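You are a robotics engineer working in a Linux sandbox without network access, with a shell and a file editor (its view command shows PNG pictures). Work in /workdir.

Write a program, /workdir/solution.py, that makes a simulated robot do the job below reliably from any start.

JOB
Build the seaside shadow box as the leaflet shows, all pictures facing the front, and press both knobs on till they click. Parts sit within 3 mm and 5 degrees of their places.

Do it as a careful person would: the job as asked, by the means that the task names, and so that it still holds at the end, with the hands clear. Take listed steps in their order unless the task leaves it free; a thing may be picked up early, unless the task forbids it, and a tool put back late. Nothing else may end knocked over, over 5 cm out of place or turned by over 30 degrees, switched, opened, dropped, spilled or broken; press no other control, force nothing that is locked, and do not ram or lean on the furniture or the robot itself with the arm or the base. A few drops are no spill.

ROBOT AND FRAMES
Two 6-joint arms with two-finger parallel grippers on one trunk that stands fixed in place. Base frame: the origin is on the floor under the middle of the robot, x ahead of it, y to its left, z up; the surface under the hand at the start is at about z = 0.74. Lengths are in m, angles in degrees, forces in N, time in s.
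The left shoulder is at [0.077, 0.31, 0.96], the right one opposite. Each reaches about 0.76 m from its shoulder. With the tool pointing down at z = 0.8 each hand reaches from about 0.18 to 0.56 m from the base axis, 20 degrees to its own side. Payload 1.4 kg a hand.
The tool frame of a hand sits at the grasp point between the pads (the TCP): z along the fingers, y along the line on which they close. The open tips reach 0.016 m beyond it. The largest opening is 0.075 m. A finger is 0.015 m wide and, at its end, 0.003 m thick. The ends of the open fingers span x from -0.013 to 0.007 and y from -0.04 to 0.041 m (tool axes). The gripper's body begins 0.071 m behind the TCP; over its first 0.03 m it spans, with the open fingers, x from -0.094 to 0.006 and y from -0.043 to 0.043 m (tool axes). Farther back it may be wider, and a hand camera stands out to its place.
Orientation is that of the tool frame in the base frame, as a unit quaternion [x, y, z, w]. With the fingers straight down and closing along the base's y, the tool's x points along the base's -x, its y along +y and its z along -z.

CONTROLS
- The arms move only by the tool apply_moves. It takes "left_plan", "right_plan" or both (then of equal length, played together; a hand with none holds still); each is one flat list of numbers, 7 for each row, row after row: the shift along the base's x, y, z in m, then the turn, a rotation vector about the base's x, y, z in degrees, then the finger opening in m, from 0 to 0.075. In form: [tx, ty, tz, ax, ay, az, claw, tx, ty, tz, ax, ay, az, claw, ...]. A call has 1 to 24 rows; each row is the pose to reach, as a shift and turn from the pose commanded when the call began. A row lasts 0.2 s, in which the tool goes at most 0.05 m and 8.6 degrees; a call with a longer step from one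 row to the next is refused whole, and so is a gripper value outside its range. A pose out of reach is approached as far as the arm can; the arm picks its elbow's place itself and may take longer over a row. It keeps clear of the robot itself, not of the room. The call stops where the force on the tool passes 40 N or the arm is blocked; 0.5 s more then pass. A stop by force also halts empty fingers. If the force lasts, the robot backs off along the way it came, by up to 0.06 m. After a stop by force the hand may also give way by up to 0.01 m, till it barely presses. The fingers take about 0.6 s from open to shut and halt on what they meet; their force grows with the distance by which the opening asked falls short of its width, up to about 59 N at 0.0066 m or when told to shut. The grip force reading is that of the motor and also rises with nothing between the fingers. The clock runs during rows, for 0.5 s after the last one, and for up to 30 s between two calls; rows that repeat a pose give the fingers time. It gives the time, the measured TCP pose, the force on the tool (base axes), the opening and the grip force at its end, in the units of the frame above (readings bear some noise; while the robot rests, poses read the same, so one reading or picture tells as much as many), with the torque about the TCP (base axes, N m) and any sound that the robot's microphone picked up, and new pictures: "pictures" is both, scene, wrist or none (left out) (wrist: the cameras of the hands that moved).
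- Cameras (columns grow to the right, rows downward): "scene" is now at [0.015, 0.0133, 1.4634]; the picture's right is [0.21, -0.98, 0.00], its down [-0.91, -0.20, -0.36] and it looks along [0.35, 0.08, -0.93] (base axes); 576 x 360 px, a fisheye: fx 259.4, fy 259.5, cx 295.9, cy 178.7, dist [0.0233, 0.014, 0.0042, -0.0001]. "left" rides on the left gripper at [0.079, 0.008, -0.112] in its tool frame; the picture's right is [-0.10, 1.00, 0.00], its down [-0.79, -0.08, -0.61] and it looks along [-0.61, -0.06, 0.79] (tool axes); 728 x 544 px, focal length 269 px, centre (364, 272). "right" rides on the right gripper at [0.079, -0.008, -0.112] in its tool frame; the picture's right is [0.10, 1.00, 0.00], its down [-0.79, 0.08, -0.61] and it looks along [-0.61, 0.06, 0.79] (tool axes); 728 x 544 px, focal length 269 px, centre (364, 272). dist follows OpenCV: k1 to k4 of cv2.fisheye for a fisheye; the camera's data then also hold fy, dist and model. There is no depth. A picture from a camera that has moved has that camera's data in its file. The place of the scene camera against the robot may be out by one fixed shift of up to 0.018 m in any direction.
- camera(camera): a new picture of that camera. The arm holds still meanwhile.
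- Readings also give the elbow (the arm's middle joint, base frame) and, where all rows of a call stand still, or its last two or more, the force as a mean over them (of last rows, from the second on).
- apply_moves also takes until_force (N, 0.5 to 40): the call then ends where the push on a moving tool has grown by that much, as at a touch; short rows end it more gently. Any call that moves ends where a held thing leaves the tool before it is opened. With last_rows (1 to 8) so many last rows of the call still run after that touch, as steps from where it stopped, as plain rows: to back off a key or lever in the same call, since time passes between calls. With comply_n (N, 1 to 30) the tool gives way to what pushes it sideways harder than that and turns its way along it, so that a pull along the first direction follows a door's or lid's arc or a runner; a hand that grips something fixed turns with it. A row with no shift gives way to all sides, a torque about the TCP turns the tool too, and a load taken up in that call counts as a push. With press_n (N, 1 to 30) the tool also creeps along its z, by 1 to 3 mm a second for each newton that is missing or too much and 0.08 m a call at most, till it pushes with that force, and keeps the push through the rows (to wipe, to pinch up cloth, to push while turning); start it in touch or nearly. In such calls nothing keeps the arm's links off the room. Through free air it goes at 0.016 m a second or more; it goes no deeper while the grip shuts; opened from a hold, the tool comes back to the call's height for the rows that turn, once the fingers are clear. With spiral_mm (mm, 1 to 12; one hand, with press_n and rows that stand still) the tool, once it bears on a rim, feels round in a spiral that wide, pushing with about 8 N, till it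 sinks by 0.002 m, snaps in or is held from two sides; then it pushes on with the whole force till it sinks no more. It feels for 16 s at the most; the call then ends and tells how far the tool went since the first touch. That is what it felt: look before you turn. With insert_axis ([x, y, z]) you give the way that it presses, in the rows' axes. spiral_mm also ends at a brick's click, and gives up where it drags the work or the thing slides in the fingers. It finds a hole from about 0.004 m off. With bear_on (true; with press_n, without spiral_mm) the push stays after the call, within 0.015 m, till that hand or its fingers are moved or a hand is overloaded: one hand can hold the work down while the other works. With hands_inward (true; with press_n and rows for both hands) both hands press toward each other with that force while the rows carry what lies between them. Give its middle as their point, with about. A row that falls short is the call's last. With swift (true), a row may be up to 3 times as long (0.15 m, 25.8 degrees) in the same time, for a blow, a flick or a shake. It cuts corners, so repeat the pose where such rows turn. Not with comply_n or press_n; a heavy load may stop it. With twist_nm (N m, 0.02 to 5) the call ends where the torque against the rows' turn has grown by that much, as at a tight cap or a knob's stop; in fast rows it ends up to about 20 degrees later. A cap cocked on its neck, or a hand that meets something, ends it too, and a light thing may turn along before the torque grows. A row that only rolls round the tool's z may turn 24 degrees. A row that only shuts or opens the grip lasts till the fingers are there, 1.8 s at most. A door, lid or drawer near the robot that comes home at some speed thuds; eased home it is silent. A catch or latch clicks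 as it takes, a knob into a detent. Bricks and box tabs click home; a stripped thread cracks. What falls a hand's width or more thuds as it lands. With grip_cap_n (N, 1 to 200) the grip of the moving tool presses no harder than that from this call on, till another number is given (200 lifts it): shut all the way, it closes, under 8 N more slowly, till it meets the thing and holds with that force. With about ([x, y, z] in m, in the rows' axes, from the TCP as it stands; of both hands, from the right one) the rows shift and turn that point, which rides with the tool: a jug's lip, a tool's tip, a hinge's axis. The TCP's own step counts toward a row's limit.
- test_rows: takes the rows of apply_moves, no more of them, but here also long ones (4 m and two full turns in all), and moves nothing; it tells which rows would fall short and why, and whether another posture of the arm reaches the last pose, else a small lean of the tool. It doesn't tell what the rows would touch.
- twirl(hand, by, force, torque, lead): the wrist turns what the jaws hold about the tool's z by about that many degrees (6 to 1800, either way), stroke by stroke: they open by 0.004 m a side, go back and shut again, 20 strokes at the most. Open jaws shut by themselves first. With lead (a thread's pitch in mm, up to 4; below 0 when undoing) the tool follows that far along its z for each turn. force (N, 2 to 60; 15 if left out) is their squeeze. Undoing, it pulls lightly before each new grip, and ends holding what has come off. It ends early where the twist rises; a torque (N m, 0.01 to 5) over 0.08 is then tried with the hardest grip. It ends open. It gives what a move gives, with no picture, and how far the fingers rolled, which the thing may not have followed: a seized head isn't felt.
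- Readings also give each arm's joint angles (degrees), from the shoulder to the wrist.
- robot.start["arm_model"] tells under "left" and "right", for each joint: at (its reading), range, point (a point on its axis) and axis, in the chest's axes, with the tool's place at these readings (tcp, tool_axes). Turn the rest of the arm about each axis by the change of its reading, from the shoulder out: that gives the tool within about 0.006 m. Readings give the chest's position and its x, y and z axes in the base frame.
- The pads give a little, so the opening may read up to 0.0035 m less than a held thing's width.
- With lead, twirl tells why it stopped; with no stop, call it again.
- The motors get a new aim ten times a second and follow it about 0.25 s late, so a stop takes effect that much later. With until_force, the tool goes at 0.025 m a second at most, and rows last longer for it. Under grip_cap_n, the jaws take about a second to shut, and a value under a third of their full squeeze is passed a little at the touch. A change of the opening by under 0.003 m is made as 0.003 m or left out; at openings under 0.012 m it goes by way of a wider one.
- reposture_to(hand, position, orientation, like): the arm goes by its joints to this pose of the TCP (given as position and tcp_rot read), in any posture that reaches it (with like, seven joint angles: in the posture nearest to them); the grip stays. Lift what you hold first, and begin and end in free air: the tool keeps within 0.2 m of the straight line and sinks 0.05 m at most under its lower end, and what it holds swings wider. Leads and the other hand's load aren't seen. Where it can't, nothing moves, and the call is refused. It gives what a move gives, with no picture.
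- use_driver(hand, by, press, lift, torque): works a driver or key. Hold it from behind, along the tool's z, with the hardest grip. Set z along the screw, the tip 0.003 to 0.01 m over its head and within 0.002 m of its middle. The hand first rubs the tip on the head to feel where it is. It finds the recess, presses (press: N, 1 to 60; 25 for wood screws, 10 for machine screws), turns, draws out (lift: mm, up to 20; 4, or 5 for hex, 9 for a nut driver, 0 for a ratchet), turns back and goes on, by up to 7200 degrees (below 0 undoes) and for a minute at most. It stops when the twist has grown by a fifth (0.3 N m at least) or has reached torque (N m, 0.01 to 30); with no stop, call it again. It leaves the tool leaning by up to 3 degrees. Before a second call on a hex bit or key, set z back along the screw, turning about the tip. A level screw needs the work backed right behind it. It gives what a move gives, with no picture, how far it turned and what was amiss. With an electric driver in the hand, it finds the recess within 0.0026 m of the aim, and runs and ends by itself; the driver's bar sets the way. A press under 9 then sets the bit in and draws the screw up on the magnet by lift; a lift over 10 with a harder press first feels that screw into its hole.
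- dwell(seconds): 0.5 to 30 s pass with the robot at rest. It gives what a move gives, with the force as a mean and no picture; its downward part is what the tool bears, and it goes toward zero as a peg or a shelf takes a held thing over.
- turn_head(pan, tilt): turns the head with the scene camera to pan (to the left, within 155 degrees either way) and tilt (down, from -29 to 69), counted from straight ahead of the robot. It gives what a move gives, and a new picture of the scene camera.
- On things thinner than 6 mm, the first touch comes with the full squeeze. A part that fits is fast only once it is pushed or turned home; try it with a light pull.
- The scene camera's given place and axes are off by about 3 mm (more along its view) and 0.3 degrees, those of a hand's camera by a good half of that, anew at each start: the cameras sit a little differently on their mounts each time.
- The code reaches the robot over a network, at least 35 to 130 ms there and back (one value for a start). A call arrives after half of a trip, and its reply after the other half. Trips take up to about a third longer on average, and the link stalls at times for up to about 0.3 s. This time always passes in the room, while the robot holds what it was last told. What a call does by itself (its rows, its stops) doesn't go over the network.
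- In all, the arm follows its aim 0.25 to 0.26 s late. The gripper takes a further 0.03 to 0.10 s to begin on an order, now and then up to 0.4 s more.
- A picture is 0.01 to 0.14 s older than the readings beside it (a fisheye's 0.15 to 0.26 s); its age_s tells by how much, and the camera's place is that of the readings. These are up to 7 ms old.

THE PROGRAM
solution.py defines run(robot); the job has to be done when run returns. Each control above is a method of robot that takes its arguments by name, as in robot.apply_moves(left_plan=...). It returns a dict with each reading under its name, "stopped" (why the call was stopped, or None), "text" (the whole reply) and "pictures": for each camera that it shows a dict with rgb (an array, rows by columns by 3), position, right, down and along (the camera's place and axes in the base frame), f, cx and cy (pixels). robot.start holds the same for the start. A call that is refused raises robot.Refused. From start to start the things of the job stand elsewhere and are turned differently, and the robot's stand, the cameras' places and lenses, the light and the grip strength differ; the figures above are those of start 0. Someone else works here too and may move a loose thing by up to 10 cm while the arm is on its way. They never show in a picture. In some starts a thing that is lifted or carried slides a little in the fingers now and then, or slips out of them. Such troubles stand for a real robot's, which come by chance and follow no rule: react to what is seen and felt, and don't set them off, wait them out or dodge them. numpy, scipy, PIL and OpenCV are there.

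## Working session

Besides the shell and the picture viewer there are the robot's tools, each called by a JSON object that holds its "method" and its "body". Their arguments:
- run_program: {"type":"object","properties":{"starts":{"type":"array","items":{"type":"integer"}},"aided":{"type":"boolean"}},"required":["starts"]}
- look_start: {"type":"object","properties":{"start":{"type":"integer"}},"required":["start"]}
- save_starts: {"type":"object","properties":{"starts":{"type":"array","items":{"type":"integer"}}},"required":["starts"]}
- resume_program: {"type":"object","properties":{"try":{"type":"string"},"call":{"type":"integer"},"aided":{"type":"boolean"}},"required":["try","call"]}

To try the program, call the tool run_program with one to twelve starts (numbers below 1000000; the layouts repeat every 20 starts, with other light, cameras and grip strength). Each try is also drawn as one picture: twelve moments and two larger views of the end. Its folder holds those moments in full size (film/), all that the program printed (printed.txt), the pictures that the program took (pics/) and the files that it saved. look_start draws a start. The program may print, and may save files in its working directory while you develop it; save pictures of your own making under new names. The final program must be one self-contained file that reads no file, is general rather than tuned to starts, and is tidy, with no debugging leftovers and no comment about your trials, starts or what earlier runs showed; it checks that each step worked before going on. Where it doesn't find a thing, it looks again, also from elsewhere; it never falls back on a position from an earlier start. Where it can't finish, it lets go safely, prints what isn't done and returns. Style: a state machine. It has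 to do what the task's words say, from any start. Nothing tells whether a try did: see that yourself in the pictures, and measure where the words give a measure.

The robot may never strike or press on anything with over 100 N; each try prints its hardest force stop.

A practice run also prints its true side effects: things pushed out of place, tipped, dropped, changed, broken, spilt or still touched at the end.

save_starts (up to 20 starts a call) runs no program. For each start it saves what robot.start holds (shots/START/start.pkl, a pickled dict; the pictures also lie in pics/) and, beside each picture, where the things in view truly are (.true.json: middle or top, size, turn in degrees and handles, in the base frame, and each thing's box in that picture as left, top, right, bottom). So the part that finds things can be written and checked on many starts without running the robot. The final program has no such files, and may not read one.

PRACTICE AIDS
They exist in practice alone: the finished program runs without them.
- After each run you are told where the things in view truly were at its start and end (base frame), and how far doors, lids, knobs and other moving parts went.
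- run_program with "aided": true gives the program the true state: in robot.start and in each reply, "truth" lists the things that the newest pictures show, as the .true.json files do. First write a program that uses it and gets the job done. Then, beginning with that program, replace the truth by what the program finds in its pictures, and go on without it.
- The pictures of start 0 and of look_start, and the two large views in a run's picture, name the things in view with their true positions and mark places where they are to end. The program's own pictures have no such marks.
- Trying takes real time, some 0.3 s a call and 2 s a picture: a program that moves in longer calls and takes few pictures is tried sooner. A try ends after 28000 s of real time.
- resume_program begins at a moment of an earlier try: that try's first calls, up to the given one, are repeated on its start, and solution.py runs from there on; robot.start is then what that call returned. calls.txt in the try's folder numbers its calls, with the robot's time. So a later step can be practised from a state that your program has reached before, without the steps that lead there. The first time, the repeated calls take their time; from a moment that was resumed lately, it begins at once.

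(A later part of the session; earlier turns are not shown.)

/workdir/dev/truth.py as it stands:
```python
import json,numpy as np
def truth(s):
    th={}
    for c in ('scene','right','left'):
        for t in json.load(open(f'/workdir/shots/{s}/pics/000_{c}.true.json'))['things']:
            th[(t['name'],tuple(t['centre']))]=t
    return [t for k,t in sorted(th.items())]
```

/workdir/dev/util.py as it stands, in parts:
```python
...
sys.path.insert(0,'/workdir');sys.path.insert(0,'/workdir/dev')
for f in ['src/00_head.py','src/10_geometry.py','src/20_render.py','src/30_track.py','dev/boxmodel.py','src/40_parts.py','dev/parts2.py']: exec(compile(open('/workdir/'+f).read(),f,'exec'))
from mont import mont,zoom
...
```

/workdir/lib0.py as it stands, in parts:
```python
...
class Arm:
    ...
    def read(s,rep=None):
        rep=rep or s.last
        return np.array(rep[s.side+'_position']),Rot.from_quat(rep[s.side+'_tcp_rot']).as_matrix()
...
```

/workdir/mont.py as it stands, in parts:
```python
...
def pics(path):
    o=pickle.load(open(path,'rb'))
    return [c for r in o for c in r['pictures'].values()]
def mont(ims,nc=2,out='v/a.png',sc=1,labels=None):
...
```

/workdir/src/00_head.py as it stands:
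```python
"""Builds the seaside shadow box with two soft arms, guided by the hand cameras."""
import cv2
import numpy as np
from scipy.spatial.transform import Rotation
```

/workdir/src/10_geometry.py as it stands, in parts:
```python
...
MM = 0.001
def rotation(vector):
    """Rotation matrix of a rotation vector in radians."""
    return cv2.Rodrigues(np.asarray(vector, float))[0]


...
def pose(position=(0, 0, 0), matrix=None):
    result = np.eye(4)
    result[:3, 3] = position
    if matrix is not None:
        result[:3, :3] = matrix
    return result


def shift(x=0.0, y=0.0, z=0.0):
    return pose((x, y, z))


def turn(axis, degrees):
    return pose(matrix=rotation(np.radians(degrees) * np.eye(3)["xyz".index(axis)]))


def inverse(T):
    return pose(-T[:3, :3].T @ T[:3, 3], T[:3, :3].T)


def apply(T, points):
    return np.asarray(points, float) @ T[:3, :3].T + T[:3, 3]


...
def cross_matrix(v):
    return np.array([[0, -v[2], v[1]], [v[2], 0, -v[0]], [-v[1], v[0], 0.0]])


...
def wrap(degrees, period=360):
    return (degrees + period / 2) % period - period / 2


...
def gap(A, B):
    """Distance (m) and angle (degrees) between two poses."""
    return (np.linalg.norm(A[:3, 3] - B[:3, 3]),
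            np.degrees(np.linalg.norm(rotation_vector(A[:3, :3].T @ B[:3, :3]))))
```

View /workdir/start0/pics/000_scene.png

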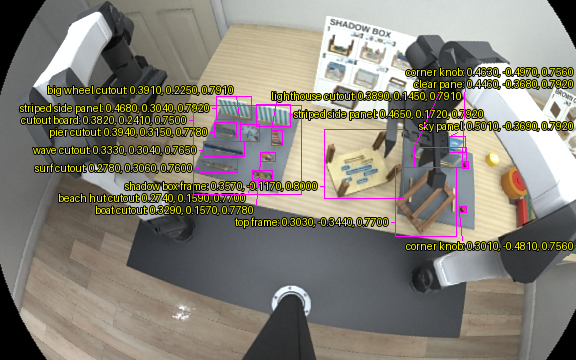

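```bash
cd /workdir && head -c 5000 tab.txt; ls runs/005_start2 runs/005_start2/film; cat runs/005_start2/printed.txt | head -30; cat shots/0/pics/000_scene.true.json | head -c 3000; cat dev/t5.py dev/t4.py
```

```text
== 0 [12.3, 68.8] [0.2691, 0.452, 1.0143] [0.2844, -0.1711, 1.0145]
   beach hut cutout     [0.274, 0.159, 0.77] [0.06, 0.004, 0.045] -92.0 0 [0.747, 0.792] 
   big wheel cutout     [0.391, 0.225, 0.791] [0.058, 0.004, 0.087] -92.0 0 [0.747, 0.834] 
   boat cutout          [0.329, 0.157, 0.778] [0.044, 0.004, 0.062] -92.0 0 [0.747, 0.809] 
   clear pane           [0.446, -0.368, 0.792] [0.152, 0.004, 0.09] -91.0 0 [0.747, 0.837] 
   corner knob          [0.301, -0.481, 0.756] [0.018, 0.018, 0.017] 65.0 0 [0.747, 0.764] 
   corner knob          [0.463, -0.497, 0.756] [0.018, 0.018, 0.017] 167.0 0 [0.747, 0.764] 
   cutout board         [0.382, 0.241, 0.75] [0.28, 0.28, 0.02] -92.0 0 [0.74, 0.759] 
   lighthouse cutout    [0.389, 0.145, 0.791] [0.036, 0.004, 0.087] -92.0 0 [0.747, 0.834] 
   pier cutout          [0.394, 0.315, 0.778] [0.068, 0.004, 0.061] -92.0 0 [0.747, 0.808] 
   shadow box frame     [0.357, -0.117, 0.8] [0.176, 0.124, 0.12] 119.0 0 [0.74, 0.859] 
   sky panel            [0.501, -0.369, 0.792] [0.152, 0.004, 0.09] -91.0 0 [0.747, 0.837] 
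   striped side panel   [0.465, 0.172, 0.792] [0.1, 0.004, 0.09] -92.0 0 [0.747, 0.837] 
   striped side panel   [0.468, 0.304, 0.792] [0.1, 0.004, 0.09] -92.0 0 [0.747, 0.837] 
   surf cutout          [0.278, 0.306, 0.76] [0.128, 0.004, 0.025] -92.0 0 [0.747, 0.772] 
   top frame            [0.303, -0.344, 0.77] [0.176, 0.124, 0.028] 141.0 8 [0.742, 0.797] 
   wave cutout          [0.333, 0.304, 0.765] [0.132, 0.004, 0.036] -92.0 0 [0.747, 0.783] 
== 1 [-32.0, 54.0] [0.2822, 0.435, 1.0111] [0.2872, -0.1702, 1.0179]
   beach hut cutout     [0.384, 0.091, 0.77] [0.06, 0.004, 0.045] -92.0 0 [0.747, 0.792] 
   big wheel cutout     [0.502, 0.158, 0.791] [0.058, 0.004, 0.087] -92.0 0 [0.747, 0.834] 
   boat cutout          [0.439, 0.09, 0.778] [0.044, 0.004, 0.062] -92.0 0 [0.747, 0.809] 
   clear pane           [0.539, -0.402, 0.792] [0.152, 0.004, 0.09] -83.0 0 [0.747, 0.837] 
   corner knob          [0.411, -0.553, 0.756] [0.018, 0.018, 0.017] -83.0 0 [0.747, 0.764] 
   corner knob          [0.459, -0.538, 0.756] [0.018, 0.018, 0.017] 110.0 0 [0.747, 0.764] 
   lighthouse cutout    [0.499, 0.078, 0.791] [0.036, 0.004, 0.087] -92.0 0 [0.747, 0.834] 
   panel board          [0.483, -0.439, 0.75] [0.28, 0.28, 0.02] -83.0 0 [0.74, 0.759] 
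   pier cutout          [0.504, 0.248, 0.778] [0.068, 0.004, 0.061] -92.0 0 [0.747, 0.808] 
   shadow box frame     [0.527, -0.14, 0.8] [0.176, 0.124, 0.12] -23.0 0 [0.74, 0.859] 
   sky panel            [0.594, -0.396, 0.792] [0.152, 0.004, 0.09] -83.0 0 [0.747, 0.837] 
   striped side panel   [0.575, 0.104, 0.792] [0.1, 0.004, 0.09] -92.0 0 [0.747, 0.837] 
   striped side panel   [0.579, 0.236, 0.792] [0.1, 0.004, 0.09] -92.0 0 [0.747, 0.837] 
   surf cutout          [0.389, 0.238, 0.76] [0.128, 0.004, 0.025] -92.0 0 [0.747, 0.772] 
   top frame            [0.409, -0.392, 0.769] [0.176, 0.124, 0.028] -29.0 6 [0.745, 0.794] 
   wave cutout          [0.444, 0.237, 0.765] [0.132, 0.004, 0.036] -92.0 0 [0.747, 0.783] 
== 2 [6.2, 54.2] [0.3077, 0.1344, 0.971] [0.332, -0.2128, 0.9953]
   beach hut cutout     [0.236, 0.1, 0.77] [0.06, 0.004, 0.045] -88.0 0 [0.747, 0.792] 
   big wheel cutout     [0.349, 0.174, 0.791] [0.058, 0.004, 0.087] -88.0 0 [0.747, 0.834] 
   boat cutout          [0.291, 0.102, 0.778] [0.044, 0.004, 0.062] -88.0 0 [0.747, 0.809] 
   clear pane           [0.401, -0.39, 0.792] [0.152, 0.004, 0.09] -92.0 0 [0.747, 0.837] 
   corner knob          [0.309, -0.524, 0.756] [0.018, 0.018, 0.017] -21.0 0 [0.747, 0.764] 
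   corner knob          [0.417, -0.527, 0.756] [0.018, 0.018, 0.017] -94.0 0 [0.747, 0.764] 
   cutout board         [0.338, 0.188, 0.75] [0.28, 0.28, 0.02] -88.0 0 [0.74, 0.759] 
   lighthouse cutout    [0.351, 0.094, 0.791] [0.036, 0.004, 0.087] -88.0 0 [0.747, 0.834] 
   pier cutout          [0.346, 0.264, 0.778] [0.068, 0.004, 0.061] -88.0 0 [0.747, 0.808] 
   shadow box frame     [0.378, -0.082, 0.8] [0.176, 0.124, 0.12] -69.0 0 [0.74, 0.859] 
   sky panel            [0.456, -0.392, 0.792] [0.152, 0.004, 0.09] -92.0 0 [0.747, 0.837] 
   striped side panel   [0.421, 0.257, 0.792] [0.1, 0.004, 0.09] -88.0 0 [0.747, 0.837] 
   striped side panel   [0.425, 0.125, 0.792] [0.1, 0.004, 0.09] -88.0 0 [0.747, 0.837] 
   surf cutout          [0.231, 0.247, 0.76] [0.128, 0.004, 0.025] -88.0 0 [0.747, 0.772] 
   top frame            [0.294, -0.301, 0.761] [0.176, 0.124, 0.028] -179.0 0 [0.747, 0.775] 
   wave cutout          [0.286, 0.249, 0.765] [0.132, 0.004, 0.036] -88.0 0 [0.747, 0.783] 
== 3 [-22.1, 40.7] [0.2818, 0.4345, 1.0164] [0.2402, -0.4922, 1.0148]
   beach hut cutout     [0.295, 0.104, 0.77] [0.06, 0.004, 0.045] -89.0 0 [0.747, 0.792] 
   big wheel cutout     [0.409, 0.176, 0.791] [0.058, 0.004, 0.087] -89.0 0 [0.747, 0.834] 
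   boat cutout          [0.35, 0.105, 0.778] [0.044, 0.004, 0.062] -89.0 0 [0.747, 0.809] 
   clear pane           [0.419, -0.413, 0.792] [0.152, 0.004, 0.09] -92.0 0 [0.747, 0runs/005_start2:
calls.txt
film
film.png
out.pkl
pics
printed.txt
solution.py

runs/005_start2/film:
00_0s.png
01_6s.png
02_17s.png
03_23s.png
04_28s.png
05_40s.png
06_49s.png
07_62s.png
08_68s.png
09_74s.png
10_86s.png
11_88s.png
unreach [ 0.378 -0.082  0.9  ]
{"time_s": 0.0, "things": [{"name": "shadow box frame", "centre": [0.357, -0.117, 0.8], "size": [0.176, 0.124, 0.12], "yaw": 119.0, "tilt": 0, "foot_top_z": [0.74, 0.859], "box": [324, 129, 403, 198]}, {"name": "surf cutout", "centre": [0.278, 0.306, 0.76], "size": [0.128, 0.004, 0.025], "yaw": -92.0, "tilt": 0, "foot_top_z": [0.747, 0.772], "box": [199, 159, 237, 172]}, {"name": "beach hut cutout", "centre": [0.274, 0.159, 0.77], "size": [0.06, 0.004, 0.045], "yaw": -92.0, "tilt": 0, "foot_top_z": [0.747, 0.792], "box": [252, 170, 272, 180]}, {"name": "boat cutout", "centre": [0.329, 0.157, 0.778], "size": [0.044, 0.004, 0.062], "yaw": -92.0, "tilt": 0, "foot_top_z": [0.747, 0.809], "box": [260, 152, 275, 161]}, {"name": "wave cutout", "centre": [0.333, 0.304, 0.765], "size": [0.132, 0.004, 0.036], "yaw": -92.0, "tilt": 0, "foot_top_z": [0.747, 0.783], "box": [203, 141, 244, 156]}, {"name": "pier cutout", "centre": [0.394, 0.315, 0.778], "size": [0.068, 0.004, 0.061], "yaw": -92.0, "tilt": 0, "foot_top_z": [0.747, 0.808], "box": [214, 122, 236, 137]}, {"name": "lighthouse cutout", "centre": [0.389, 0.145, 0.791], "size": [0.036, 0.004, 0.087], "yaw": -92.0, "tilt": 0, "foot_top_z": [0.747, 0.834], "box": [271, 130, 282, 145]}, {"name": "big wheel cutout", "centre": [0.391, 0.225, 0.791], "size": [0.058, 0.004, 0.087], "yaw": -92.0, "tilt":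 0, "foot_top_z": [0.747, 0.834], "box": [240, 124, 259, 141]}, {"name": "striped side panel", "centre": [0.468, 0.304, 0.792], "size": [0.1, 0.004, 0.09], "yaw": -92.0, "tilt": 0, "foot_top_z": [0.747, 0.837], "box": [216, 96, 251, 119]}, {"name": "striped side panel", "centre": [0.465, 0.172, 0.792], "size": [0.1, 0.004, 0.09], "yaw": -92.0, "tilt": 0, "foot_top_z": [0.747, 0.837], "box": [256, 104, 290, 126]}, {"name": "sky panel", "centre": [0.501, -0.369, 0.792], "size": [0.152, 0.004, 0.09], "yaw": -91.0, "tilt": 0, "foot_top_z": [0.747, 0.837], "box": [449, 136, 465, 152]}, {"name": "clear pane", "centre": [0.446, -0.368, 0.792], "size": [0.152, 0.004, 0.09], "yaw": -91.0, "tilt": 0, "foot_top_z": [0.747, 0.837], "box": [414, 147, 466, 167]}, {"name": "top frame", "centre": [0.303, -0.344, 0.77], "size": [0.176, 0.124, 0.028], "yaw": 141.0, "tilt": 8, "foot_top_z": [0.742, 0.797], "box": [395, 167, 456, 236]}, {"name": "corner knob", "centre": [0.301, -0.481, 0.756], "size": [0.018, 0.018, 0.017], "yaw": 65.0, "tilt": 0, "foot_top_z": [0.747, 0.764], "box": [459, 206, 466, 212]}, {"name": "corner knob", "centre": [0.463, -0.497, 0.756], "size": [0.018, 0.018, 0.017], "yaw": 167.0, "tilt": 0, "foot_top_z": [0.747, 0.764], "box": [462, 161, 468, 168]}, {"name": "cutout board", "centre": [0.382, 0.241, 0.75], "size": [0.28, 0.28, 0.02], "yaw": -92.0, "tilt": 0, "foot_top_z": [0.74, 0.759], "box": [193, 105, 301, 194]}]}from util import *
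o=pickle.load(open('/workdir/runs/005_start2/out.pkl','rb'))
B=pose((0.378,-0.082,0.74))@turn('z',-69);C=pose((0.338,0.188,0.74))@turn('z',-88.2)
D=pose((0.456,-0.392,0.74))@turn('z',-92)@shift(0.03,-0.115);F=pose((0.294,-0.301,0.747))@turn('z',-179)
cb,pb=boards(Q1);TF=topframe(T0);ims=[]
cams=pickle.load(open('camsL.pkl','rb'));cams.update(pickle.load(open('camsR.pkl','rb')))
for i in range(11,28):
    s='left' if i>18 else 'right'
    r=o[i];c=r['pictures'][s];P=pic(c);T=toolpose(r,s);mount=inverse(T)@campose(c)
    if i<19:
        T1=pose(T[:3,3]+[0,0,-0.002],rotation(np.radians([-2.5,0.5,0]))@T[:3,:3])@turn('z',-2.2);cam=T1@mount
    else:cam=cams[i]
    it=[(cb,C)] if i>18 else [(pb,D),(TF,F)]
    cam2,H,ag,E=fitcam(P,cam,mount,it+[(BOX,B)],[],0.075,sig=(0.004,0.02));cams[i]=cam2;T2=cam2@inverse(mount)
    print(i,E.count,[ag[E.item==k].mean().round(2) for k in np.unique(E.item)],(T2-T)[:3,3]*1000,np.degrees(rotation_vector(inverse(T)@T2)))
    if i in(14,17,22,25):ims.append(overlay(P,cam2,it+[(BOX,B)],1.2)[::-1,::-1][200:])
pickle.dump(cams,open('camsLR.pkl','wb'));mont(ims,out='/workdir/v/a.png')
from util import *
import io,contextlib
with contextlib.redirect_stdout(io.StringIO()): from t3 import rect
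o=pickle.load(open('/workdir/runs/005_start2/out.pkl','rb'))
B=pose((0.378,-0.082,0.74))@turn('z',-69);C=pose((0.338,0.188,0.74))@turn('z',-88.2)
D=pose((0.456,-0.392,0.74))@turn('z',-92)@shift(0.03,-0.115);M=panelboard(Q0)
cams={}
for i in range(11,19):
    r=o[i];c=r['pictures']['right'];P=pic(c);cam=campose(c);T=toolpose(r,'right');mount=inverse(T)@cam
    T1=pose(T[:3,3]+[0,0,-0.002],rotation(np.radians([-2.5,0.5,0]))@T[:3,:3])@turn('z',-2.2)
    f=fitcam(P,T1@mount,mount,[(M,D),(BOX,B)],[],0.075,sig=(0.004,0.02))
    cam2,H,ag,E=f
    T2=cam2@inverse(mount);cams[i]=cam2
    print(i,E.count,ag.mean().round(2),(T2-T)[:3,3]*1000,np.degrees(rotation_vector(inverse(T)@T2)))
pickle.dump(cams,open('camsR.pkl','wb'))
def rect2(P,cam,T,xs,ys,s,g=20):
    X,Z=np.meshgrid(np.arange(xs[0],xs[1],1/s)+.5/s,np.arange(ys[1],ys[0],-1/s)-.5/s)
    uv=P.lens.project(apply(inverse(cam)@T,np.c_[X.ravel(),Z.ravel(),np.zeros(X.size)]*MM)).astype(np.float32).reshape(*X.shape,2)
    im=cv2.remap(P.rgb,uv[...,0],uv[...,1],cv2.INTER_CUBIC);im=np.ascontiguousarray((255*(im/255.)**.75).astype(np.uint8))
    for x in range(-200,201,g):
        u=int((x-xs[0])*s);cv2.putText(im,str(x),(u-10,12),0,.38,(255,255,0),1)
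        for z in range(-200,201,g):cv2.circle(im,(u,int((ys[1]-z)*s)),1,(0,255,0),-1)
    for z in range(-200,201,g):cv2.putText(im,str(z),(2,int((ys[1]-z)*s)+4),0,.38,(255,255,0),1)
    return im
if __name__=='__main__':
  PR=lambda i:pic(o[i]['pictures']['right']);cl=pickle.load(open('camsL.pkl','rb'))
  F=pose((0.294,-0.301,0.747))@turn('z',-179)
  mont([rect2(PR(16),cams[16],D@shift(-0.03,0.113,0.007)@turn('x',90),(-84,84),(-4,98),4.6,10),rect2(PR(11),cams[11],D@shift(-0.03,0.058,0.007)@turn('x',90),(-84,84),(-4,98),4.6,10),
  rect2(pic(o[22]['pictures']['left']),cl[22],C@shift(-0.066,0.083,0.007)@turn('x',90),(-84,84),(-4,98),4.6,10),rect2(PR(11),cams[11],D@shift(z=0.016),(-150,150),(-125,30),2.6),
  rect2(PR(13),cams[13],F@shift(z=0.006),(-96,96),(-68,68),4,10),rect2(PR(12),cams[12],F@shift(z=0.028),(-96,96),(-68,68),4,10)],nc=2,out='/workdir/v/a.png')
```

```bash
cd /workdir && python3 -c "
import pickle,numpy as np
np.set_printoptions(precision=4,suppress=True,linewidth=200)
for s in (0,7):
  st=pickle.load(open(f'shots/{s}/start.pkl','rb'))
  print([k for k in st])
  for side in ('left','right'):
    m=st['arm_model'][side]
    for k in m: print(side,k,np.array(m[k]).tolist())
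print(st['text'])
"; cat runs/005_start2/calls.txt | head -8
```

```text
['stopped', 'text', 'time', 'left_position', 'left_tcp_rot', 'left_contact_force', 'left_wrist_torque', 'left_width', 'left_grip_force', 'left_joint angles', 'left_elbow', 'right_position', 'right_tcp_rot', 'right_contact_force', 'right_wrist_torque', 'right_width', 'right_grip_force', 'right_joint angles', 'right_elbow', 'chest position', 'chest axes', 'head pan, tilt', 'pictures', 'arm_model']
left at [-30.65, 5.14, 0.0, 91.42, 83.08, 90.54, -30.57]
left range [[-148.0, 173.0], [-88.0, 118.0], [0.0, 0.0], [2.0, 175.0], [-88.0, 88.0], [2.0, 178.0], [-118.0, 118.0]]
left point [[0.06, 0.3, -0.0409], [0.0772, 0.3102, 0.0], [0.0772, 0.3102, 0.0], [0.0976, 0.3222, 0.2629], [0.3129, 0.4498, 0.2946], [0.3472, 0.4702, 0.2208], [0.3133, 0.4505, 0.1853]]
left axis [[0.0, 0.0, -1.0], [-0.5098, 0.8603, 0.0], [0.0, 0.0, 0.0], [-0.5098, 0.8603, 0.0], [-0.5098, 0.8603, 0.0], [0.8603, 0.5098, 0.0064], [-0.0006, -0.0114, 0.9999]]
left slides [False, False, False, False, False, False, False]
left tcp [0.2693, 0.4519, 0.0543]
left tool_axes [[-1.0, -0.0013, -0.0007], [-0.0014, 0.9999, 0.0114], [0.0006, 0.0114, -0.9999]]
right at [25.42, 6.49, 0.0, 90.04, 84.02, 89.6, 25.42]
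right range [[-148.0, 173.0], [-88.0, 118.0], [0.0, 0.0], [2.0, 175.0], [-88.0, 88.0], [2.0, 178.0], [-118.0, 118.0]]
right point [[0.06, -0.3, -0.0409], [0.0781, -0.2914, 0.0], [0.0781, -0.2914, 0.0], [0.105, -0.2786, 0.2623], [0.331, -0.1712, 0.294], [0.366, -0.1545, 0.2197], [0.33, -0.1714, 0.1848]]
right axis [[0.0, 0.0, 1.0], [-0.4292, 0.9032, 0.0], [0.0, 0.0, 0.0], [-0.4292, 0.9032, 0.0], [-0.4292, 0.9032, 0.0], [-0.9031, -0.4292, 0.0096], [-0.0117, 0.0022, -0.9999]]
right slides [False, False, False, False, False, False, False]
right tcp [0.2844, -0.1711, 0.0543]
right tool_axes [[-0.9999, 0.0, 0.0117], [0.0, 1.0, 0.0022], [-0.0117, 0.0022, -0.9999]]
['stopped', 'text', 'time', 'left_position', 'left_tcp_rot', 'left_contact_force', 'left_wrist_torque', 'left_width', 'left_grip_force', 'left_joint angles', 'left_elbow', 'right_position', 'right_tcp_rot', 'right_contact_force', 'right_wrist_torque', 'right_width', 'right_grip_force', 'right_joint angles', 'right_elbow', 'chest position', 'chest axes', 'head pan, tilt', 'pictures', 'arm_model']
left at [30.4, 14.21, 0.0, 90.7, 75.76, 90.15, 30.12]
left range [[-148.0, 173.0], [-88.0, 118.0], [0.0, 0.0], [2.0, 175.0], [-88.0, 88.0], [2.0, 178.0], [-118.0, 118.0]]
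left point [[0.06, 0.3, -0.0409], [0.0772, 0.2899, 0.0], [0.0772, 0.2899, 0.0], [0.1331, 0.2571, 0.2559], [0.3507, 0.1295, 0.2509], [0.384, 0.1099, 0.1764], [0.3496, 0.1302, 0.1416]]
left axis [[0.0, 0.0, -1.0], [0.506, 0.8625, 0.0], [0.0, 0.0, 0.0], [0.506, 0.8625, 0.0], [0.506, 0.8625, 0.0], [0.8625, -0.506, -0.0118], [0.0088, -0.0082, 0.9999]]
left slides [False, False, False, False, False, False, False]
left tcp [0.3044, 0.1315, 0.011]
left tool_axes [[-1.0, 0.0048, 0.0089], [0.0048, 1.0, 0.0082], [-0.0088, 0.0082, -0.9999]]
right at [32.88, 18.59, 0.0, 84.92, 76.4, 90.29, 32.58]
right range [[-148.0, 173.0], [-88.0, 118.0], [0.0, 0.0], [2.0, 175.0], [-88.0, 88.0], [2.0, 178.0], [-118.0, 118.0]]
right point [[0.06, -0.3, -0.0409], [0.0768, -0.2891, 0.0], [0.0768, -0.2891, 0.0], [0.1475, -0.2434, 0.2502], [0.3593, -0.1065, 0.2513], [0.3926, -0.085, 0.1774], [0.3596, -0.1066, 0.142]]
right axis [[0.0, 0.0, 1.0], [-0.5429, 0.8398, 0.0], [0.0, 0.0, 0.0], [-0.5429, 0.8398, 0.0], [-0.5429, 0.8398, 0.0], [-0.8398, -0.5429, -0.0015], [0.004, -0.0034, -1.0]]
right slides [False, False, False, False, False, False, False]
right tcp [0.3161, -0.1073, 0.0108]
right tool_axes [[-1.0, -0.0051, -0.0039], [-0.0051, 1.0, -0.0035], [0.004, -0.0034, -1.0]]
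time: 0.0
left_position: [0.3043, 0.1315, 0.9709]
left_tcp_rot: [0.003, 1.0, 0.004, -0.004]
left_contact_force: [-0.3, -0.1, 0.3]
left_wrist_torque: [0.02, 0.02, -0.01]
left_width: 0.075
left_grip_force: 0.1
left_joint angles: [30.4, 14.2, 0.0, 90.7, 75.8, 90.2, 30.1]
left_elbow: [0.1329, 0.257, 1.2159]
right_position: [0.3161, -0.107, 0.9707]
right_tcp_rot: [-0.003, 1.0, -0.002, 0.002]
right_contact_force: [0.2, 0.2, 0.3]
right_wrist_torque: [0.02, 0.0, 0.02]
right_width: 0.075
right_grip_force: 0.0
right_joint angles: [32.9, 18.6, 0.0, 84.9, 76.4, 90.3, 32.6]
right_elbow: [0.1481, -0.2432, 1.2099]
chest position: [0.0, -0.0001, 0.96]
chest axes: [[1.0, 0.0004, 0.0], [-0.0004, 1.0, 0.0], [0.0, 0.0, 1.0]]
head pan, tilt: [1.4, 55.2]
1 2.2 s apply_moves
2 4.1 s apply_moves
3 5.5 s apply_moves
4 6.9 s apply_moves
5 8.3 s apply_moves
6 9.5 s apply_moves
7 10.8 s apply_moves
8 12.2 s apply_moves
```

View /workdir/runs/005_start2/film.png

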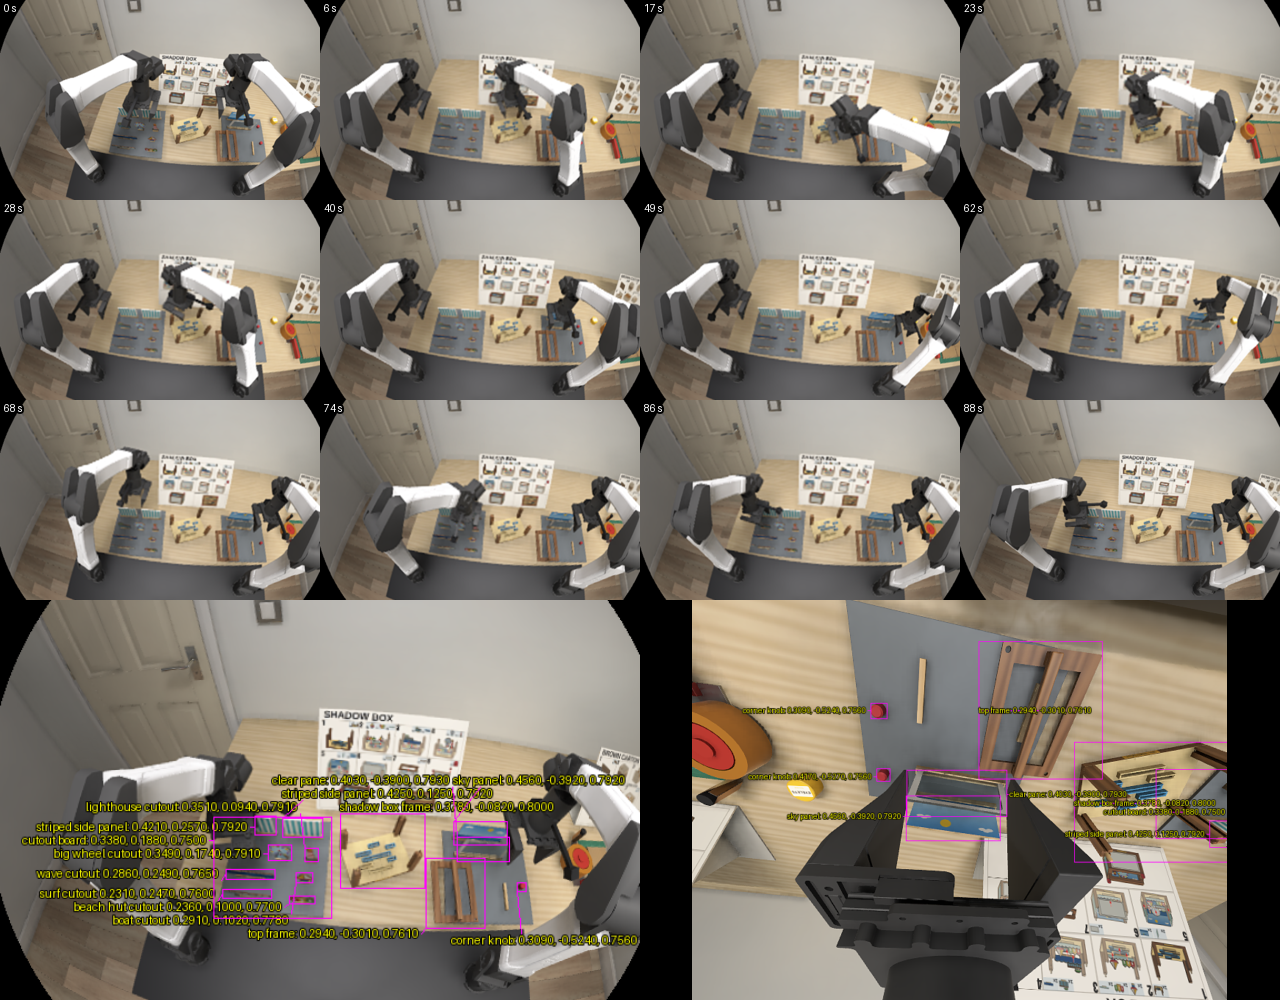

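```bash
cd /workdir && cat > src/15_chain.py <<'EOF'
# ---------------------------------------------------------------------------
# Arm kinematics
# ---------------------------------------------------------------------------
JOINTS = [0, 1, 3, 4, 5, 6]


def spins(axis, radians):
    """Rotation matrices about one axis, one for each angle."""
    K = cross_matrix(axis)
    radians = np.asarray(radians)[..., None, None]
    return np.eye(3) + np.sin(radians) * K + (1 - np.cos(radians)) * (K @ K)


def swing(axis, a, b):
    """The angle about the axis, in radians, that takes direction a toward direction b."""
    return np.arctan2(np.cross(a, b) @ axis, (a * b).sum(-1) - (a @ axis) * (b @ axis))


class Chain:
    """One arm: a swivel, three parallel hinges, and a wrist whose two axes meet."""

    def __init__(self, start, side):
        model, chest = start["arm_model"][side], pose(start["chest position"], np.array(start["chest axes"]).T)
        self.rest, self.limits = np.array(model["at"])[JOINTS], np.array(model["range"])[JOINTS]
        self.points = apply(chest, model["point"])[JOINTS]
        self.axes = np.array(model["axis"])[JOINTS] @ chest[:3, :3].T
        self.axes /= np.linalg.norm(self.axes, axis=1)[:, None]
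        self.tool = chest @ pose(model["tcp"], Rotation.from_matrix(np.array(model["tool_axes"]).T).as_matrix())
        self.wrist = self.points[5] + self.axes[5] * ((self.points[4] - self.points[5]) @ self.axes[5])

    def forward(self, angles):
        """The tool's pose, each joint's place, and the tool's step (own frame) for a radian of each joint."""
        T, places, axes = np.eye(4), [], []
        for point, axis, angle in zip(self.points, self.axes, np.radians(angles - self.rest)):
            places.append(apply(T, point))
            axes.append(T[:3, :3] @ axis)
            R = rotation(axis * angle)
            T = T @ pose(point - R @ point, R)
        T, places, axes = T @ self.tool, np.array(places), np.array(axes)
        return T, places, np.vstack([(np.cross(axes, T[:3, 3] - places) @ T[:3, :3]).T, (axes @ T[:3, :3]).T])

    def solve(self, poses):
        """Joint angles for tool poses, and the degrees to spare at the tightest joint (below 0: out of reach)."""
        poses = np.asarray(poses)
        swivel, hinge, _, _, bend, roll = self.axes
        base, shoulder, elbow, knuckle = self.points[:4]
        wrist = poses[..., :3, :3] @ apply(inverse(self.tool), self.wrist) + poses[..., :3, 3] - base
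        first = swing(swivel, self.wrist - base, wrist)
        back = spins(swivel, -first)
        rest = back @ poses[..., :3, :3] @ self.tool[:3, :3].T
        pointing = rest @ roll
        a, b = hinge @ roll, hinge @ np.cross(bend, roll)
        fifth = np.sign(b) * (np.arcsin(np.clip(pointing @ hinge, -1, 1)) - np.arcsin(a))
        pitch = swing(hinge, spins(bend, fifth) @ roll, pointing)
        sixth = swing(roll, bend, spins(bend, -fifth) @ spins(hinge, -pitch) @ rest @ bend)\
            if poses.ndim == 2 else swing(roll, bend, (spins(bend, -fifth) @ spins(hinge, -pitch) @ rest) @ bend)
        span = (back @ wrist[..., None])[..., 0] + base - spins(hinge, pitch) @ (self.wrist - knuckle) - shoulder
        upper, fore = elbow - shoulder, knuckle - elbow
        sizes = np.linalg.norm(upper), np.linalg.norm(fore)
        cosine = ((span ** 2).sum(-1) - sizes[0] ** 2 - sizes[1] ** 2) / (2 * sizes[0] * sizes[1])
        third = np.arccos(np.clip(cosine, -1, 1)) - swing(hinge, upper, fore)
        second = swing(hinge, upper + spins(hinge, third) @ fore, span)
        angles = np.stack([first, second, third, pitch - second - third, fifth, sixth], -1)
        middle = self.limits.mean(1)
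        angles = middle + wrap(self.rest + np.degrees(angles) - middle)
        spare = np.minimum(angles - self.limits[:, 0], self.limits[:, 1] - angles).min(-1)
        return angles, np.minimum(spare, (0.97 - cosine) * 100)


EOF
python3 - <<'EOF'
import re
p='/workdir/src/15_chain.py';s=open(p).read()
s=s.replace('''        sixth = swing(roll, bend, spins(bend, -fifth) @ spins(hinge, -pitch) @ rest @ bend)\\
            if poses.ndim == 2 else swing(roll, bend, (spins(bend, -fifth) @ spins(hinge, -pitch) @ rest) @ bend)
''','''        sixth = swing(roll, bend, spins(bend, -fifth) @ spins(hinge, -pitch) @ rest @ bend)
''')
open(p,'w').write(s)
p='/workdir/dev/util.py';s=open(p).read()
s=s.replace("'src/10_geometry.py',","'src/10_geometry.py','src/15_chain.py',")
open(p,'w').write(s)
EOF
cat > dev/f1.py <<'EOF'
from util import *
from truth import truth
st=pickle.load(open('/workdir/shots/0/start.pkl','rb'))
CH={s:Chain(st,s) for s in('left','right')}
rng=np.random.default_rng(0)
for s,c in CH.items():
    e=[]
    for i in range(200):
        q=c.rest+rng.uniform(-1,1,6)*[50,30,30,20,50,80];q=np.clip(q,c.limits[:,0],c.limits[:,1])
        T=c.forward(q)[0];q2,sp=c.solve(T);e.append(gap(T,c.forward(q2)[0]))
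    print(s,np.percentile(np.array(e)*[1000,1],[50,95,100],axis=0))
DOWN=np.diag([-1.,1,-1,1])
def grasp(x,z,flip,lean): return shift(x*MM,0,z*MM)@turn('y',lean)@turn('z',180*flip)@DOWN
for s in range(20):
    th=truth(s);out=[]
    for t in th:
        if t['name'] in('striped side panel','sky panel','clear pane','pier cutout','lighthouse cutout','big wheel cutout','boat cutout','beach hut cutout','surf cutout'):
            side='right' if t['name'] in('sky panel','clear pane') else 'left'
            P=pose((*t['centre'][:2],0.747))@turn('z',t['yaw']);h=t['size'][2]*1000
            row=''
            for flip in(0,1):
                for lean in range(-60,61,15):
                    sp=min(CH[side].solve(shift(z=dz)@P@grasp(0,h+2,flip,lean))[1] for dz in(0,0.02))
                    row+='#' if sp>8 else '+' if sp>3 else '-' if sp>0 else '.'
                row+=' '
            if row.count('#')<8:out.append('   %-20s %s %s'%(t['name'],t['centre'][:2],row))
    print(s);print('\n'.join(out))
EOF
cd dev && python3 f1.py
```

```text
left [[0.   0.  ]
 [0.   0.  ]
 [0.01 0.  ]]
right [[0.03 0.  ]
 [0.05 0.  ]
 [0.05 0.  ]]
0

1
   sky panel            [0.594, -0.396] #+....... ##+...... 
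   striped side panel   [0.575, 0.104] #-....... ##-...... 
   striped side panel   [0.579, 0.236] ......... ......... 
2
   beach hut cutout     [0.236, 0.1] #######+. --....... 
3

4

5

6
   beach hut cutout     [0.383, 0.057] ######... .--...... 
   boat cutout          [0.438, 0.059] #####+... -++-..... 
   lighthouse cutout    [0.498, 0.051] ####..... ++++-.... 
   sky panel            [0.584, -0.405] --....... .+-...... 
   striped side panel   [0.567, 0.215] ###-..... +###+.... 
   striped side panel   [0.572, 0.083] ##....... ###...... 
7

8

9

10
   sky panel            [0.576, -0.397] ++-...... +#++..... 
   striped side panel   [0.563, 0.272] .++++.... ..+#++... 
   striped side panel   [0.565, 0.14] ##+...... ####..... 
11

12

13

14

15
   sky panel            [0.605, -0.3] ......... ......... 
   striped side panel   [0.562, 0.335] ..-+++... ...-+++.. 
   striped side panel   [0.569, 0.203] ##+...... ####-.... 
16

17

18

19
   sky panel            [0.575, -0.235] .....++-. ......-+- 
   striped side panel   [0.582, 0.264] ......... ......... 
   striped side panel   [0.583, 0.396] ......... ......... 
```

```bash
cd /workdir && cat dev/e4.py && head -130 runs/006_start10/printed.txt; python3 -c "
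import pickle
l=pickle.load(open('runs/006_start10/log.pkl','rb'));print(len(l));print(l[5])"
```

```text
import time
def run(robot):
    R=Arm(robot,'right');L=Arm(robot,'left');KR=Kin(robot.start,'right');KL=Kin(robot.start,'left')
    out=[];log=[]
    t0=time.time()
    R.go([0.3,-0.35,0.95],DOWN)
    p0=np.array([0.36,0.0,0.90]);R0=rz(-90)@DOWN
    L.go(p0,R0,hold=3)
    q0=KL.ik(p0,R0)[0]
    def gq(q,hold=1,tag=''):
        p,Rm=KL.fk(q);rep=L.go(p,Rm,hold=hold)
        log.append((tag,q.copy(),np.array(rep['left_joint angles'])[KL.k],L.read(),rep['left_contact_force'],rep['time']))
    for j in range(6):
        for a in [0.25,0.5,0.75,1,1.25,1.5,2,2.5,2,1.5,1,0.5,0.25,0,-0.25,-0.5,-1,-1.5,-2,-2.5,0]:
            q=q0.copy();q[j]+=a;gq(q,tag='j%d'%j)
    print('t',time.time()-t0)
    rng=np.random.default_rng(0)
    for k in range(30): gq(q0+rng.normal(0,1.5,6),tag='r')
    for k in range(5):
        rep=robot.dwell(seconds=2);print(rep['left_joint angles'],rep['left_position'])
    print('t',time.time()-t0)
    L.go([0.30,0.0,0.95],rz(-60)@ry(25)@DOWN)
    for w in (0.075,0.05,0.025,0.004,0.0):
        out.append(L.go(w=w,hold=4,pictures='wrist'))
    L.go([0.30,0.3,0.95],DOWN,w=0.075)
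    R.go([0.30,0.0,0.95],rz(60)@ry(25)@DOWN)
    for w in (0.075,0.05,0.025,0.004,0.0):
        out.append(R.go(w=w,hold=4,pictures='wrist'))
    print('t',time.time()-t0)
    R.go([0.30,-0.15,0.95],rz(90)@ry(-45)@DOWN,w=0.075)
    for yaw,w in((0,0.075),(0,0.004),(-90,0.004),(-90,0.04),(-135,0.02),(-45,0.02),(70,0.02)):
        L.go([0.32,0.01,0.90],rz(yaw)@DOWN,w=w,hold=3)
        rep=robot.camera(camera='right');out.append(rep)
    print('t',time.time()-t0)
    print(rep['text'])
    save('out.pkl',out);save('log.pkl',log)
t 93.61999344825745
[50.0, 44.8, 0.0, 59.9, 75.6, 87.5, -41.3] [0.3491, -0.0106, 0.9015]
[50.0, 44.8, 0.0, 59.9, 75.6, 87.5, -41.3] [0.3493, -0.0106, 0.9018]
[49.9, 44.8, 0.0, 59.9, 75.6, 87.5, -41.3] [0.3495, -0.0105, 0.9019]
[49.9, 44.8, 0.0, 59.8, 75.6, 87.5, -41.3] [0.3496, -0.0105, 0.9022]
[49.9, 44.8, 0.0, 59.8, 75.6, 87.5, -41.3] [0.3498, -0.0106, 0.9024]
t 125.91376495361328
t 148.6360342502594
t 168.83641529083252
taken
156
('j0', array([ 50.40536198,  44.28765765,  61.45141043,  74.26357757,
        90.00436962, -41.09111619]), array([ 50.1,  44. ,  61.5,  74.4,  90.1, -41. ]), (array([ 0.3536, -0.0058,  0.9022]), array([[ 0.01980294,  0.99979496,  0.00422884],
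       [ 0.99980296, -0.01979694, -0.00145629],
       [-0.00137227,  0.00425685, -0.99999   ]])), [-1.0, 2.1, -0.8], 10.9)
```

```bash
cd /workdir/dev && cat > f2.py <<'EOF'
from util import *
l=pickle.load(open('/workdir/runs/006_start10/log.pkl','rb'))
st=pickle.load(open('/workdir/shots/10/start.pkl','rb'));c=Chain(st,'left')
q0=l[20][1]
for j in range(6):
    print('j',j+1)
    rows=[r for r in l if r[0]=='j%d'%j]
    print(' cmd ',' '.join('%5.2f'%(r[1][j]-q0[j]) for r in rows))
    qs=[c.solve(pose(*r[3]))[0] for r in rows]
    print(' read',' '.join('%5.2f'%(q[j]-q0[j]) for q in qs))
    print(' err ',' '.join('%5.2f'%(q[j]-r[1][j]) for q,r in zip(qs,rows)))
prev=None
for r in l:
    q=c.solve(pose(*r[3]))[0]
    if r[0]=='r':print(r[1]-prev,' err',q-r[1],r[4])
    prev=q
print(c.forward(q0)[2][:3]*1000*np.pi/180)
EOF
python3 f2.py
```

```text
j 1
 cmd   0.25  0.50  0.75  1.00  1.25  1.50  2.00  2.50  2.00  1.50  1.00  0.50  0.25  0.00 -0.25 -0.50 -1.00 -1.50 -2.00 -2.50  0.00
 read  0.13  0.30  0.65  0.87  1.13  1.23  1.82  2.29  2.14  1.77  1.19  0.70  0.41  0.19  0.00 -0.26 -0.83 -1.37 -1.75 -2.22 -0.16
 err  -0.12 -0.20 -0.10 -0.13 -0.12 -0.27 -0.18 -0.21  0.14  0.27  0.19  0.20  0.16  0.19  0.25  0.24  0.17  0.13  0.25  0.28 -0.16
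j 2
 cmd   0.25  0.50  0.75  1.00  1.25  1.50  2.00  2.50  2.00  1.50  1.00  0.50  0.25  0.00 -0.25 -0.50 -1.00 -1.50 -2.00 -2.50  0.00
 read  0.02  0.01  0.03  1.00  0.97  1.16  1.10  1.77  1.66  1.65  1.68  1.45  0.78  0.91  0.36  0.36  0.02 -0.55 -0.96 -1.77 -1.23
 err  -0.23 -0.49 -0.72  0.00 -0.28 -0.34 -0.90 -0.73 -0.34  0.15  0.68  0.95  0.53  0.91  0.61  0.86  1.02  0.95  1.04  0.73 -1.23
j 3
 cmd   0.25  0.50  0.75  1.00  1.25  1.50  2.00  2.50  2.00  1.50  1.00  0.50  0.25  0.00 -0.25 -0.50 -1.00 -1.50 -2.00 -2.50  0.00
 read  0.81  0.71  1.26  1.48  1.53  1.59  2.45  2.29  2.02  1.45  1.20  0.71  0.00 -0.07 -0.61 -0.82 -1.00 -1.18 -2.14 -2.76 -1.38
 err   0.56  0.21  0.51  0.48  0.28  0.09  0.45 -0.21  0.02 -0.05  0.20  0.21 -0.25 -0.07 -0.36 -0.32 -0.00  0.32 -0.14 -0.26 -1.38
j 4
 cmd   0.25  0.50  0.75  1.00  1.25  1.50  2.00  2.50  2.00  1.50  1.00  0.50  0.25  0.00 -0.25 -0.50 -1.00 -1.50 -2.00 -2.50  0.00
 read  0.66  0.56  0.89  0.88  1.73  1.72  1.82  2.08  2.02  1.62  1.47  0.82  0.86  0.01  0.24 -0.51 -0.76 -0.67 -1.42 -2.04  0.24
 err   0.41  0.06  0.14 -0.12  0.48  0.22 -0.18 -0.42  0.02  0.12  0.47  0.32  0.61  0.01  0.49 -0.01  0.24  0.83  0.58  0.46  0.24
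j 5
 cmd   0.25  0.50  0.75  1.00  1.25  1.50  2.00  2.50  2.00  1.50  1.00  0.50  0.25  0.00 -0.25 -0.50 -1.00 -1.50 -2.00 -2.50  0.00
 read  0.12  0.23  0.56  0.56  0.56  1.38  1.61  2.30  2.29  1.73  1.38  1.04  0.69  0.34  0.34  0.00 -0.34 -1.04 -1.50 -2.07 -0.46
 err  -0.13 -0.27 -0.19 -0.44 -0.69 -0.12 -0.39 -0.20  0.29  0.23  0.38  0.54  0.44  0.34  0.59  0.50  0.66  0.46  0.50  0.43 -0.46
j 6
 cmd   0.25  0.50  0.75  1.00  1.25  1.50  2.00  2.50  2.00  1.50  1.00  0.50  0.25  0.00 -0.25 -0.50 -1.00 -1.50 -2.00 -2.50  0.00
 read -0.01  0.41  0.40  0.64  0.63  1.41  1.58  2.30  2.22  1.76  1.76  1.19  0.55  0.51  0.15 -0.07 -0.61 -1.08 -1.74 -1.93 -0.37
 err  -0.26 -0.09 -0.35 -0.36 -0.62 -0.09 -0.42 -0.20  0.22  0.26  0.76  0.69  0.30  0.51  0.40  0.43  0.39  0.42  0.26  0.57 -0.37
[ 0.21 -0.52  1.44 -0.11 -0.8   0.91]  err [-0.04  0.25 -0.15 -0.13  0.4  -0.58] [2.2, -1.7, 1.3]
[ 1.8   1.37 -1.87 -1.93 -0.53  0.1 ]  err [-0.08 -0.48 -0.24  0.71  0.26 -0.15] [-2.4, 3.6, -1.2]
[-5.36 -1.27 -0.57  0.09 -0.14 -0.39]  err [ 0.04  1.02 -0.01 -0.14  0.1   0.18] [1.0, -0.9, -1.5]
[ 4.06  0.88  1.69  3.29 -0.28  0.82]  err [-0.05 -1.22  1.21 -1.06  0.24 -0.16] [-0.3, 0.9, -0.3]
[ 0.78 -0.2  -2.14 -2.37  0.07 -0.04]  err [-0.28  0.19  1.05 -0.33 -0.12  0.09] [-1.5, 1.6, -0.8]
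[-2.59 -0.65 -0.17  2.52  1.12  0.12]  err [ 0.2   0.83 -0.17 -0.35 -0.24 -0.17] [-0.4, 0.6, -2.2]
[ 0.33 -0.71  1.58  1.78 -1.97  1.91]  err [-0.14  0.71 -0.46 -0.59  0.41 -0.29] [1.8, -1.0, 0.5]
[ 3.14  0.66 -0.32 -2.12  3.67  0.96]  err [-0.1  -0.68  0.26  0.01 -0.07 -0.22] [1.1, 0.6, 0.3]
[ 0.78  1.48 -0.12 -1.35 -2.12 -1.74]  err [-0.14 -0.57  0.17 -0.13  0.45  0.1 ] [-2.4, 2.4, -0.4]
[-4.5  -0.81 -0.06  2.99 -2.22 -2.08]  err [ 0.11  0.97 -0.1  -0.23  0.49  0.41] [0.8, -2.6, 0.5]
[ 1.17 -3.32  2.07 -1.56  1.78  0.19]  err [-0.12  0.87 -0.57  0.29 -0.19 -0.09] [0.2, 0.2, -0.2]
[ 3.15  2.86 -1.09 -2.85 -0.23  1.5 ]  err [-0.04 -1.22  0.92  0.    0.1  -0.17] [-0.1, -0.1, 0.1]
[-0.83 -1.68  0.86  1.32 -1.17  0.55]  err [ 0.34  0.65  0.59 -0.79  0.28 -0.39] [2.3, -2.2, 0.4]
[-1.77  3.28 -3.04  1.82  0.15 -2.64]  err [ 0.28 -0.91  1.01 -0.62  0.11  0.25] [-5.0, 4.7, -0.2]
[-2.27 -1.15 -0.42  3.51 -0.68  3.92]  err [ 0.25  0.83  0.24 -0.64  0.24 -0.03] [2.1, -2.8, 0.2]
[ 1.23  0.59 -1.76 -2.41  1.27 -0.95]  err [-0.23 -0.23 -0.26  0.46 -0.3   0.2 ] [-2.3, 2.9, -0.1]
[ 0.91 -3.01 -1.11 -1.45  0.68 -0.26]  err [ 0.1   1.36  0.38 -0.29 -0.45  0.28] [0.4, 0.0, -0.5]
[-0.58 -2.09  2.94  0.47 -1.38 -0.83]  err [ 0.3   0.8   0.15 -0.51  0.41  0.32] [2.3, -2.5, 0.5]
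[-3.43  1.39 -2.33  2.59  0.55 -0.95]  err [ 0.01 -0.41 -0.25 -0.15 -0.3   0.29] [-1.0, 1.6, 0.3]
[ 4.4  -1.31  3.26  1.08  1.68  1.16]  err [-0.24  0.83  0.3  -1.06 -0.3  -0.3 ] [2.1, -2.6, 0.3]
[ 0.38  1.58 -2.32 -2.17 -1.16 -2.6 ]  err [-0.15 -0.73  0.15  0.09  0.41  0.38] [-0.7, 1.9, -0.6]
[-3.17 -0.15 -1.12  0.5  -1.77  1.17]  err [ 0.23  0.42 -0.09  0.02  0.51 -0.2 ] [-0.2, -0.8, -0.2]
[2.44 1.17 0.93 3.09 3.16 1.53]  err [-0.36 -0.31 -0.58 -0.07 -0.13 -0.39] [-2.7, 3.6, -0.4]
[-3.72  0.17  1.11 -0.86 -1.42 -0.76]  err [-0.02  0.18 -1.18  0.58  0.48  0.32] [0.3, -0.4, 0.0]
[ 4.04 -2.56 -2.18 -1.38 -2.24  0.73]  err [-0.34  0.68  0.32 -0.4   0.29 -0.58] [4.8, -4.5, 1.3]
[-0.58 -0.02  1.26 -0.21  0.9  -3.26]  err [ 0.08  0.06 -0.18 -0.05 -0.57  0.25] [1.3, -2.7, 0.9]
[ 0.8  -0.34 -0.32 -2.78  1.36  1.54]  err [-0.37  0.29 -0.    0.45 -0.24 -0.25] [-1.4, 2.1, -0.8]
[-0.88 -0.49  4.5   3.07 -0.4  -1.54]  err [ 0.31  0.35 -0.23 -0.56  0.36  0.28] [1.5, -1.8, 1.1]
[ 2.95  1.38 -0.9   0.7   0.89  2.51]  err [-0.17 -1.    0.72 -0.39 -0.44 -0.45] [-1.7, 4.3, 0.2]
[-1.38 -0.61 -4.53  1.86 -3.84 -0.46]  err [ 0.21  0.92  0.53 -0.06  0.45  0.16] [-0.4, 0.0, -1.8]
[[-5.24  0.79  3.27  3.16  1.91 -0.  ]
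 [-5.24 -0.69 -2.86 -2.76  2.19 -0.77]
 [ 0.    7.04  3.82 -0.58 -0.5   0.  ]]
```

```bash
cd /workdir/dev && cat > f3.py <<'EOF'
from util import *
from mont import pics
P=pics('/workdir/runs/006_start10/out.pkl');print(len(P))
mont([P[i]['rgb'][::-1,::-1] for i in (10,12,13,14,15,16)],nc=2,out='/workdir/v/a.png',labels=(10,12,13,14,15,16))
mont([P[i]['rgb'][::-1,::-1] for i in (0,3,5,8)],nc=2,out='/workdir/v/b.png',labels=(0,3,5,8))
EOF
python3 f3.py
```

```text
17
```

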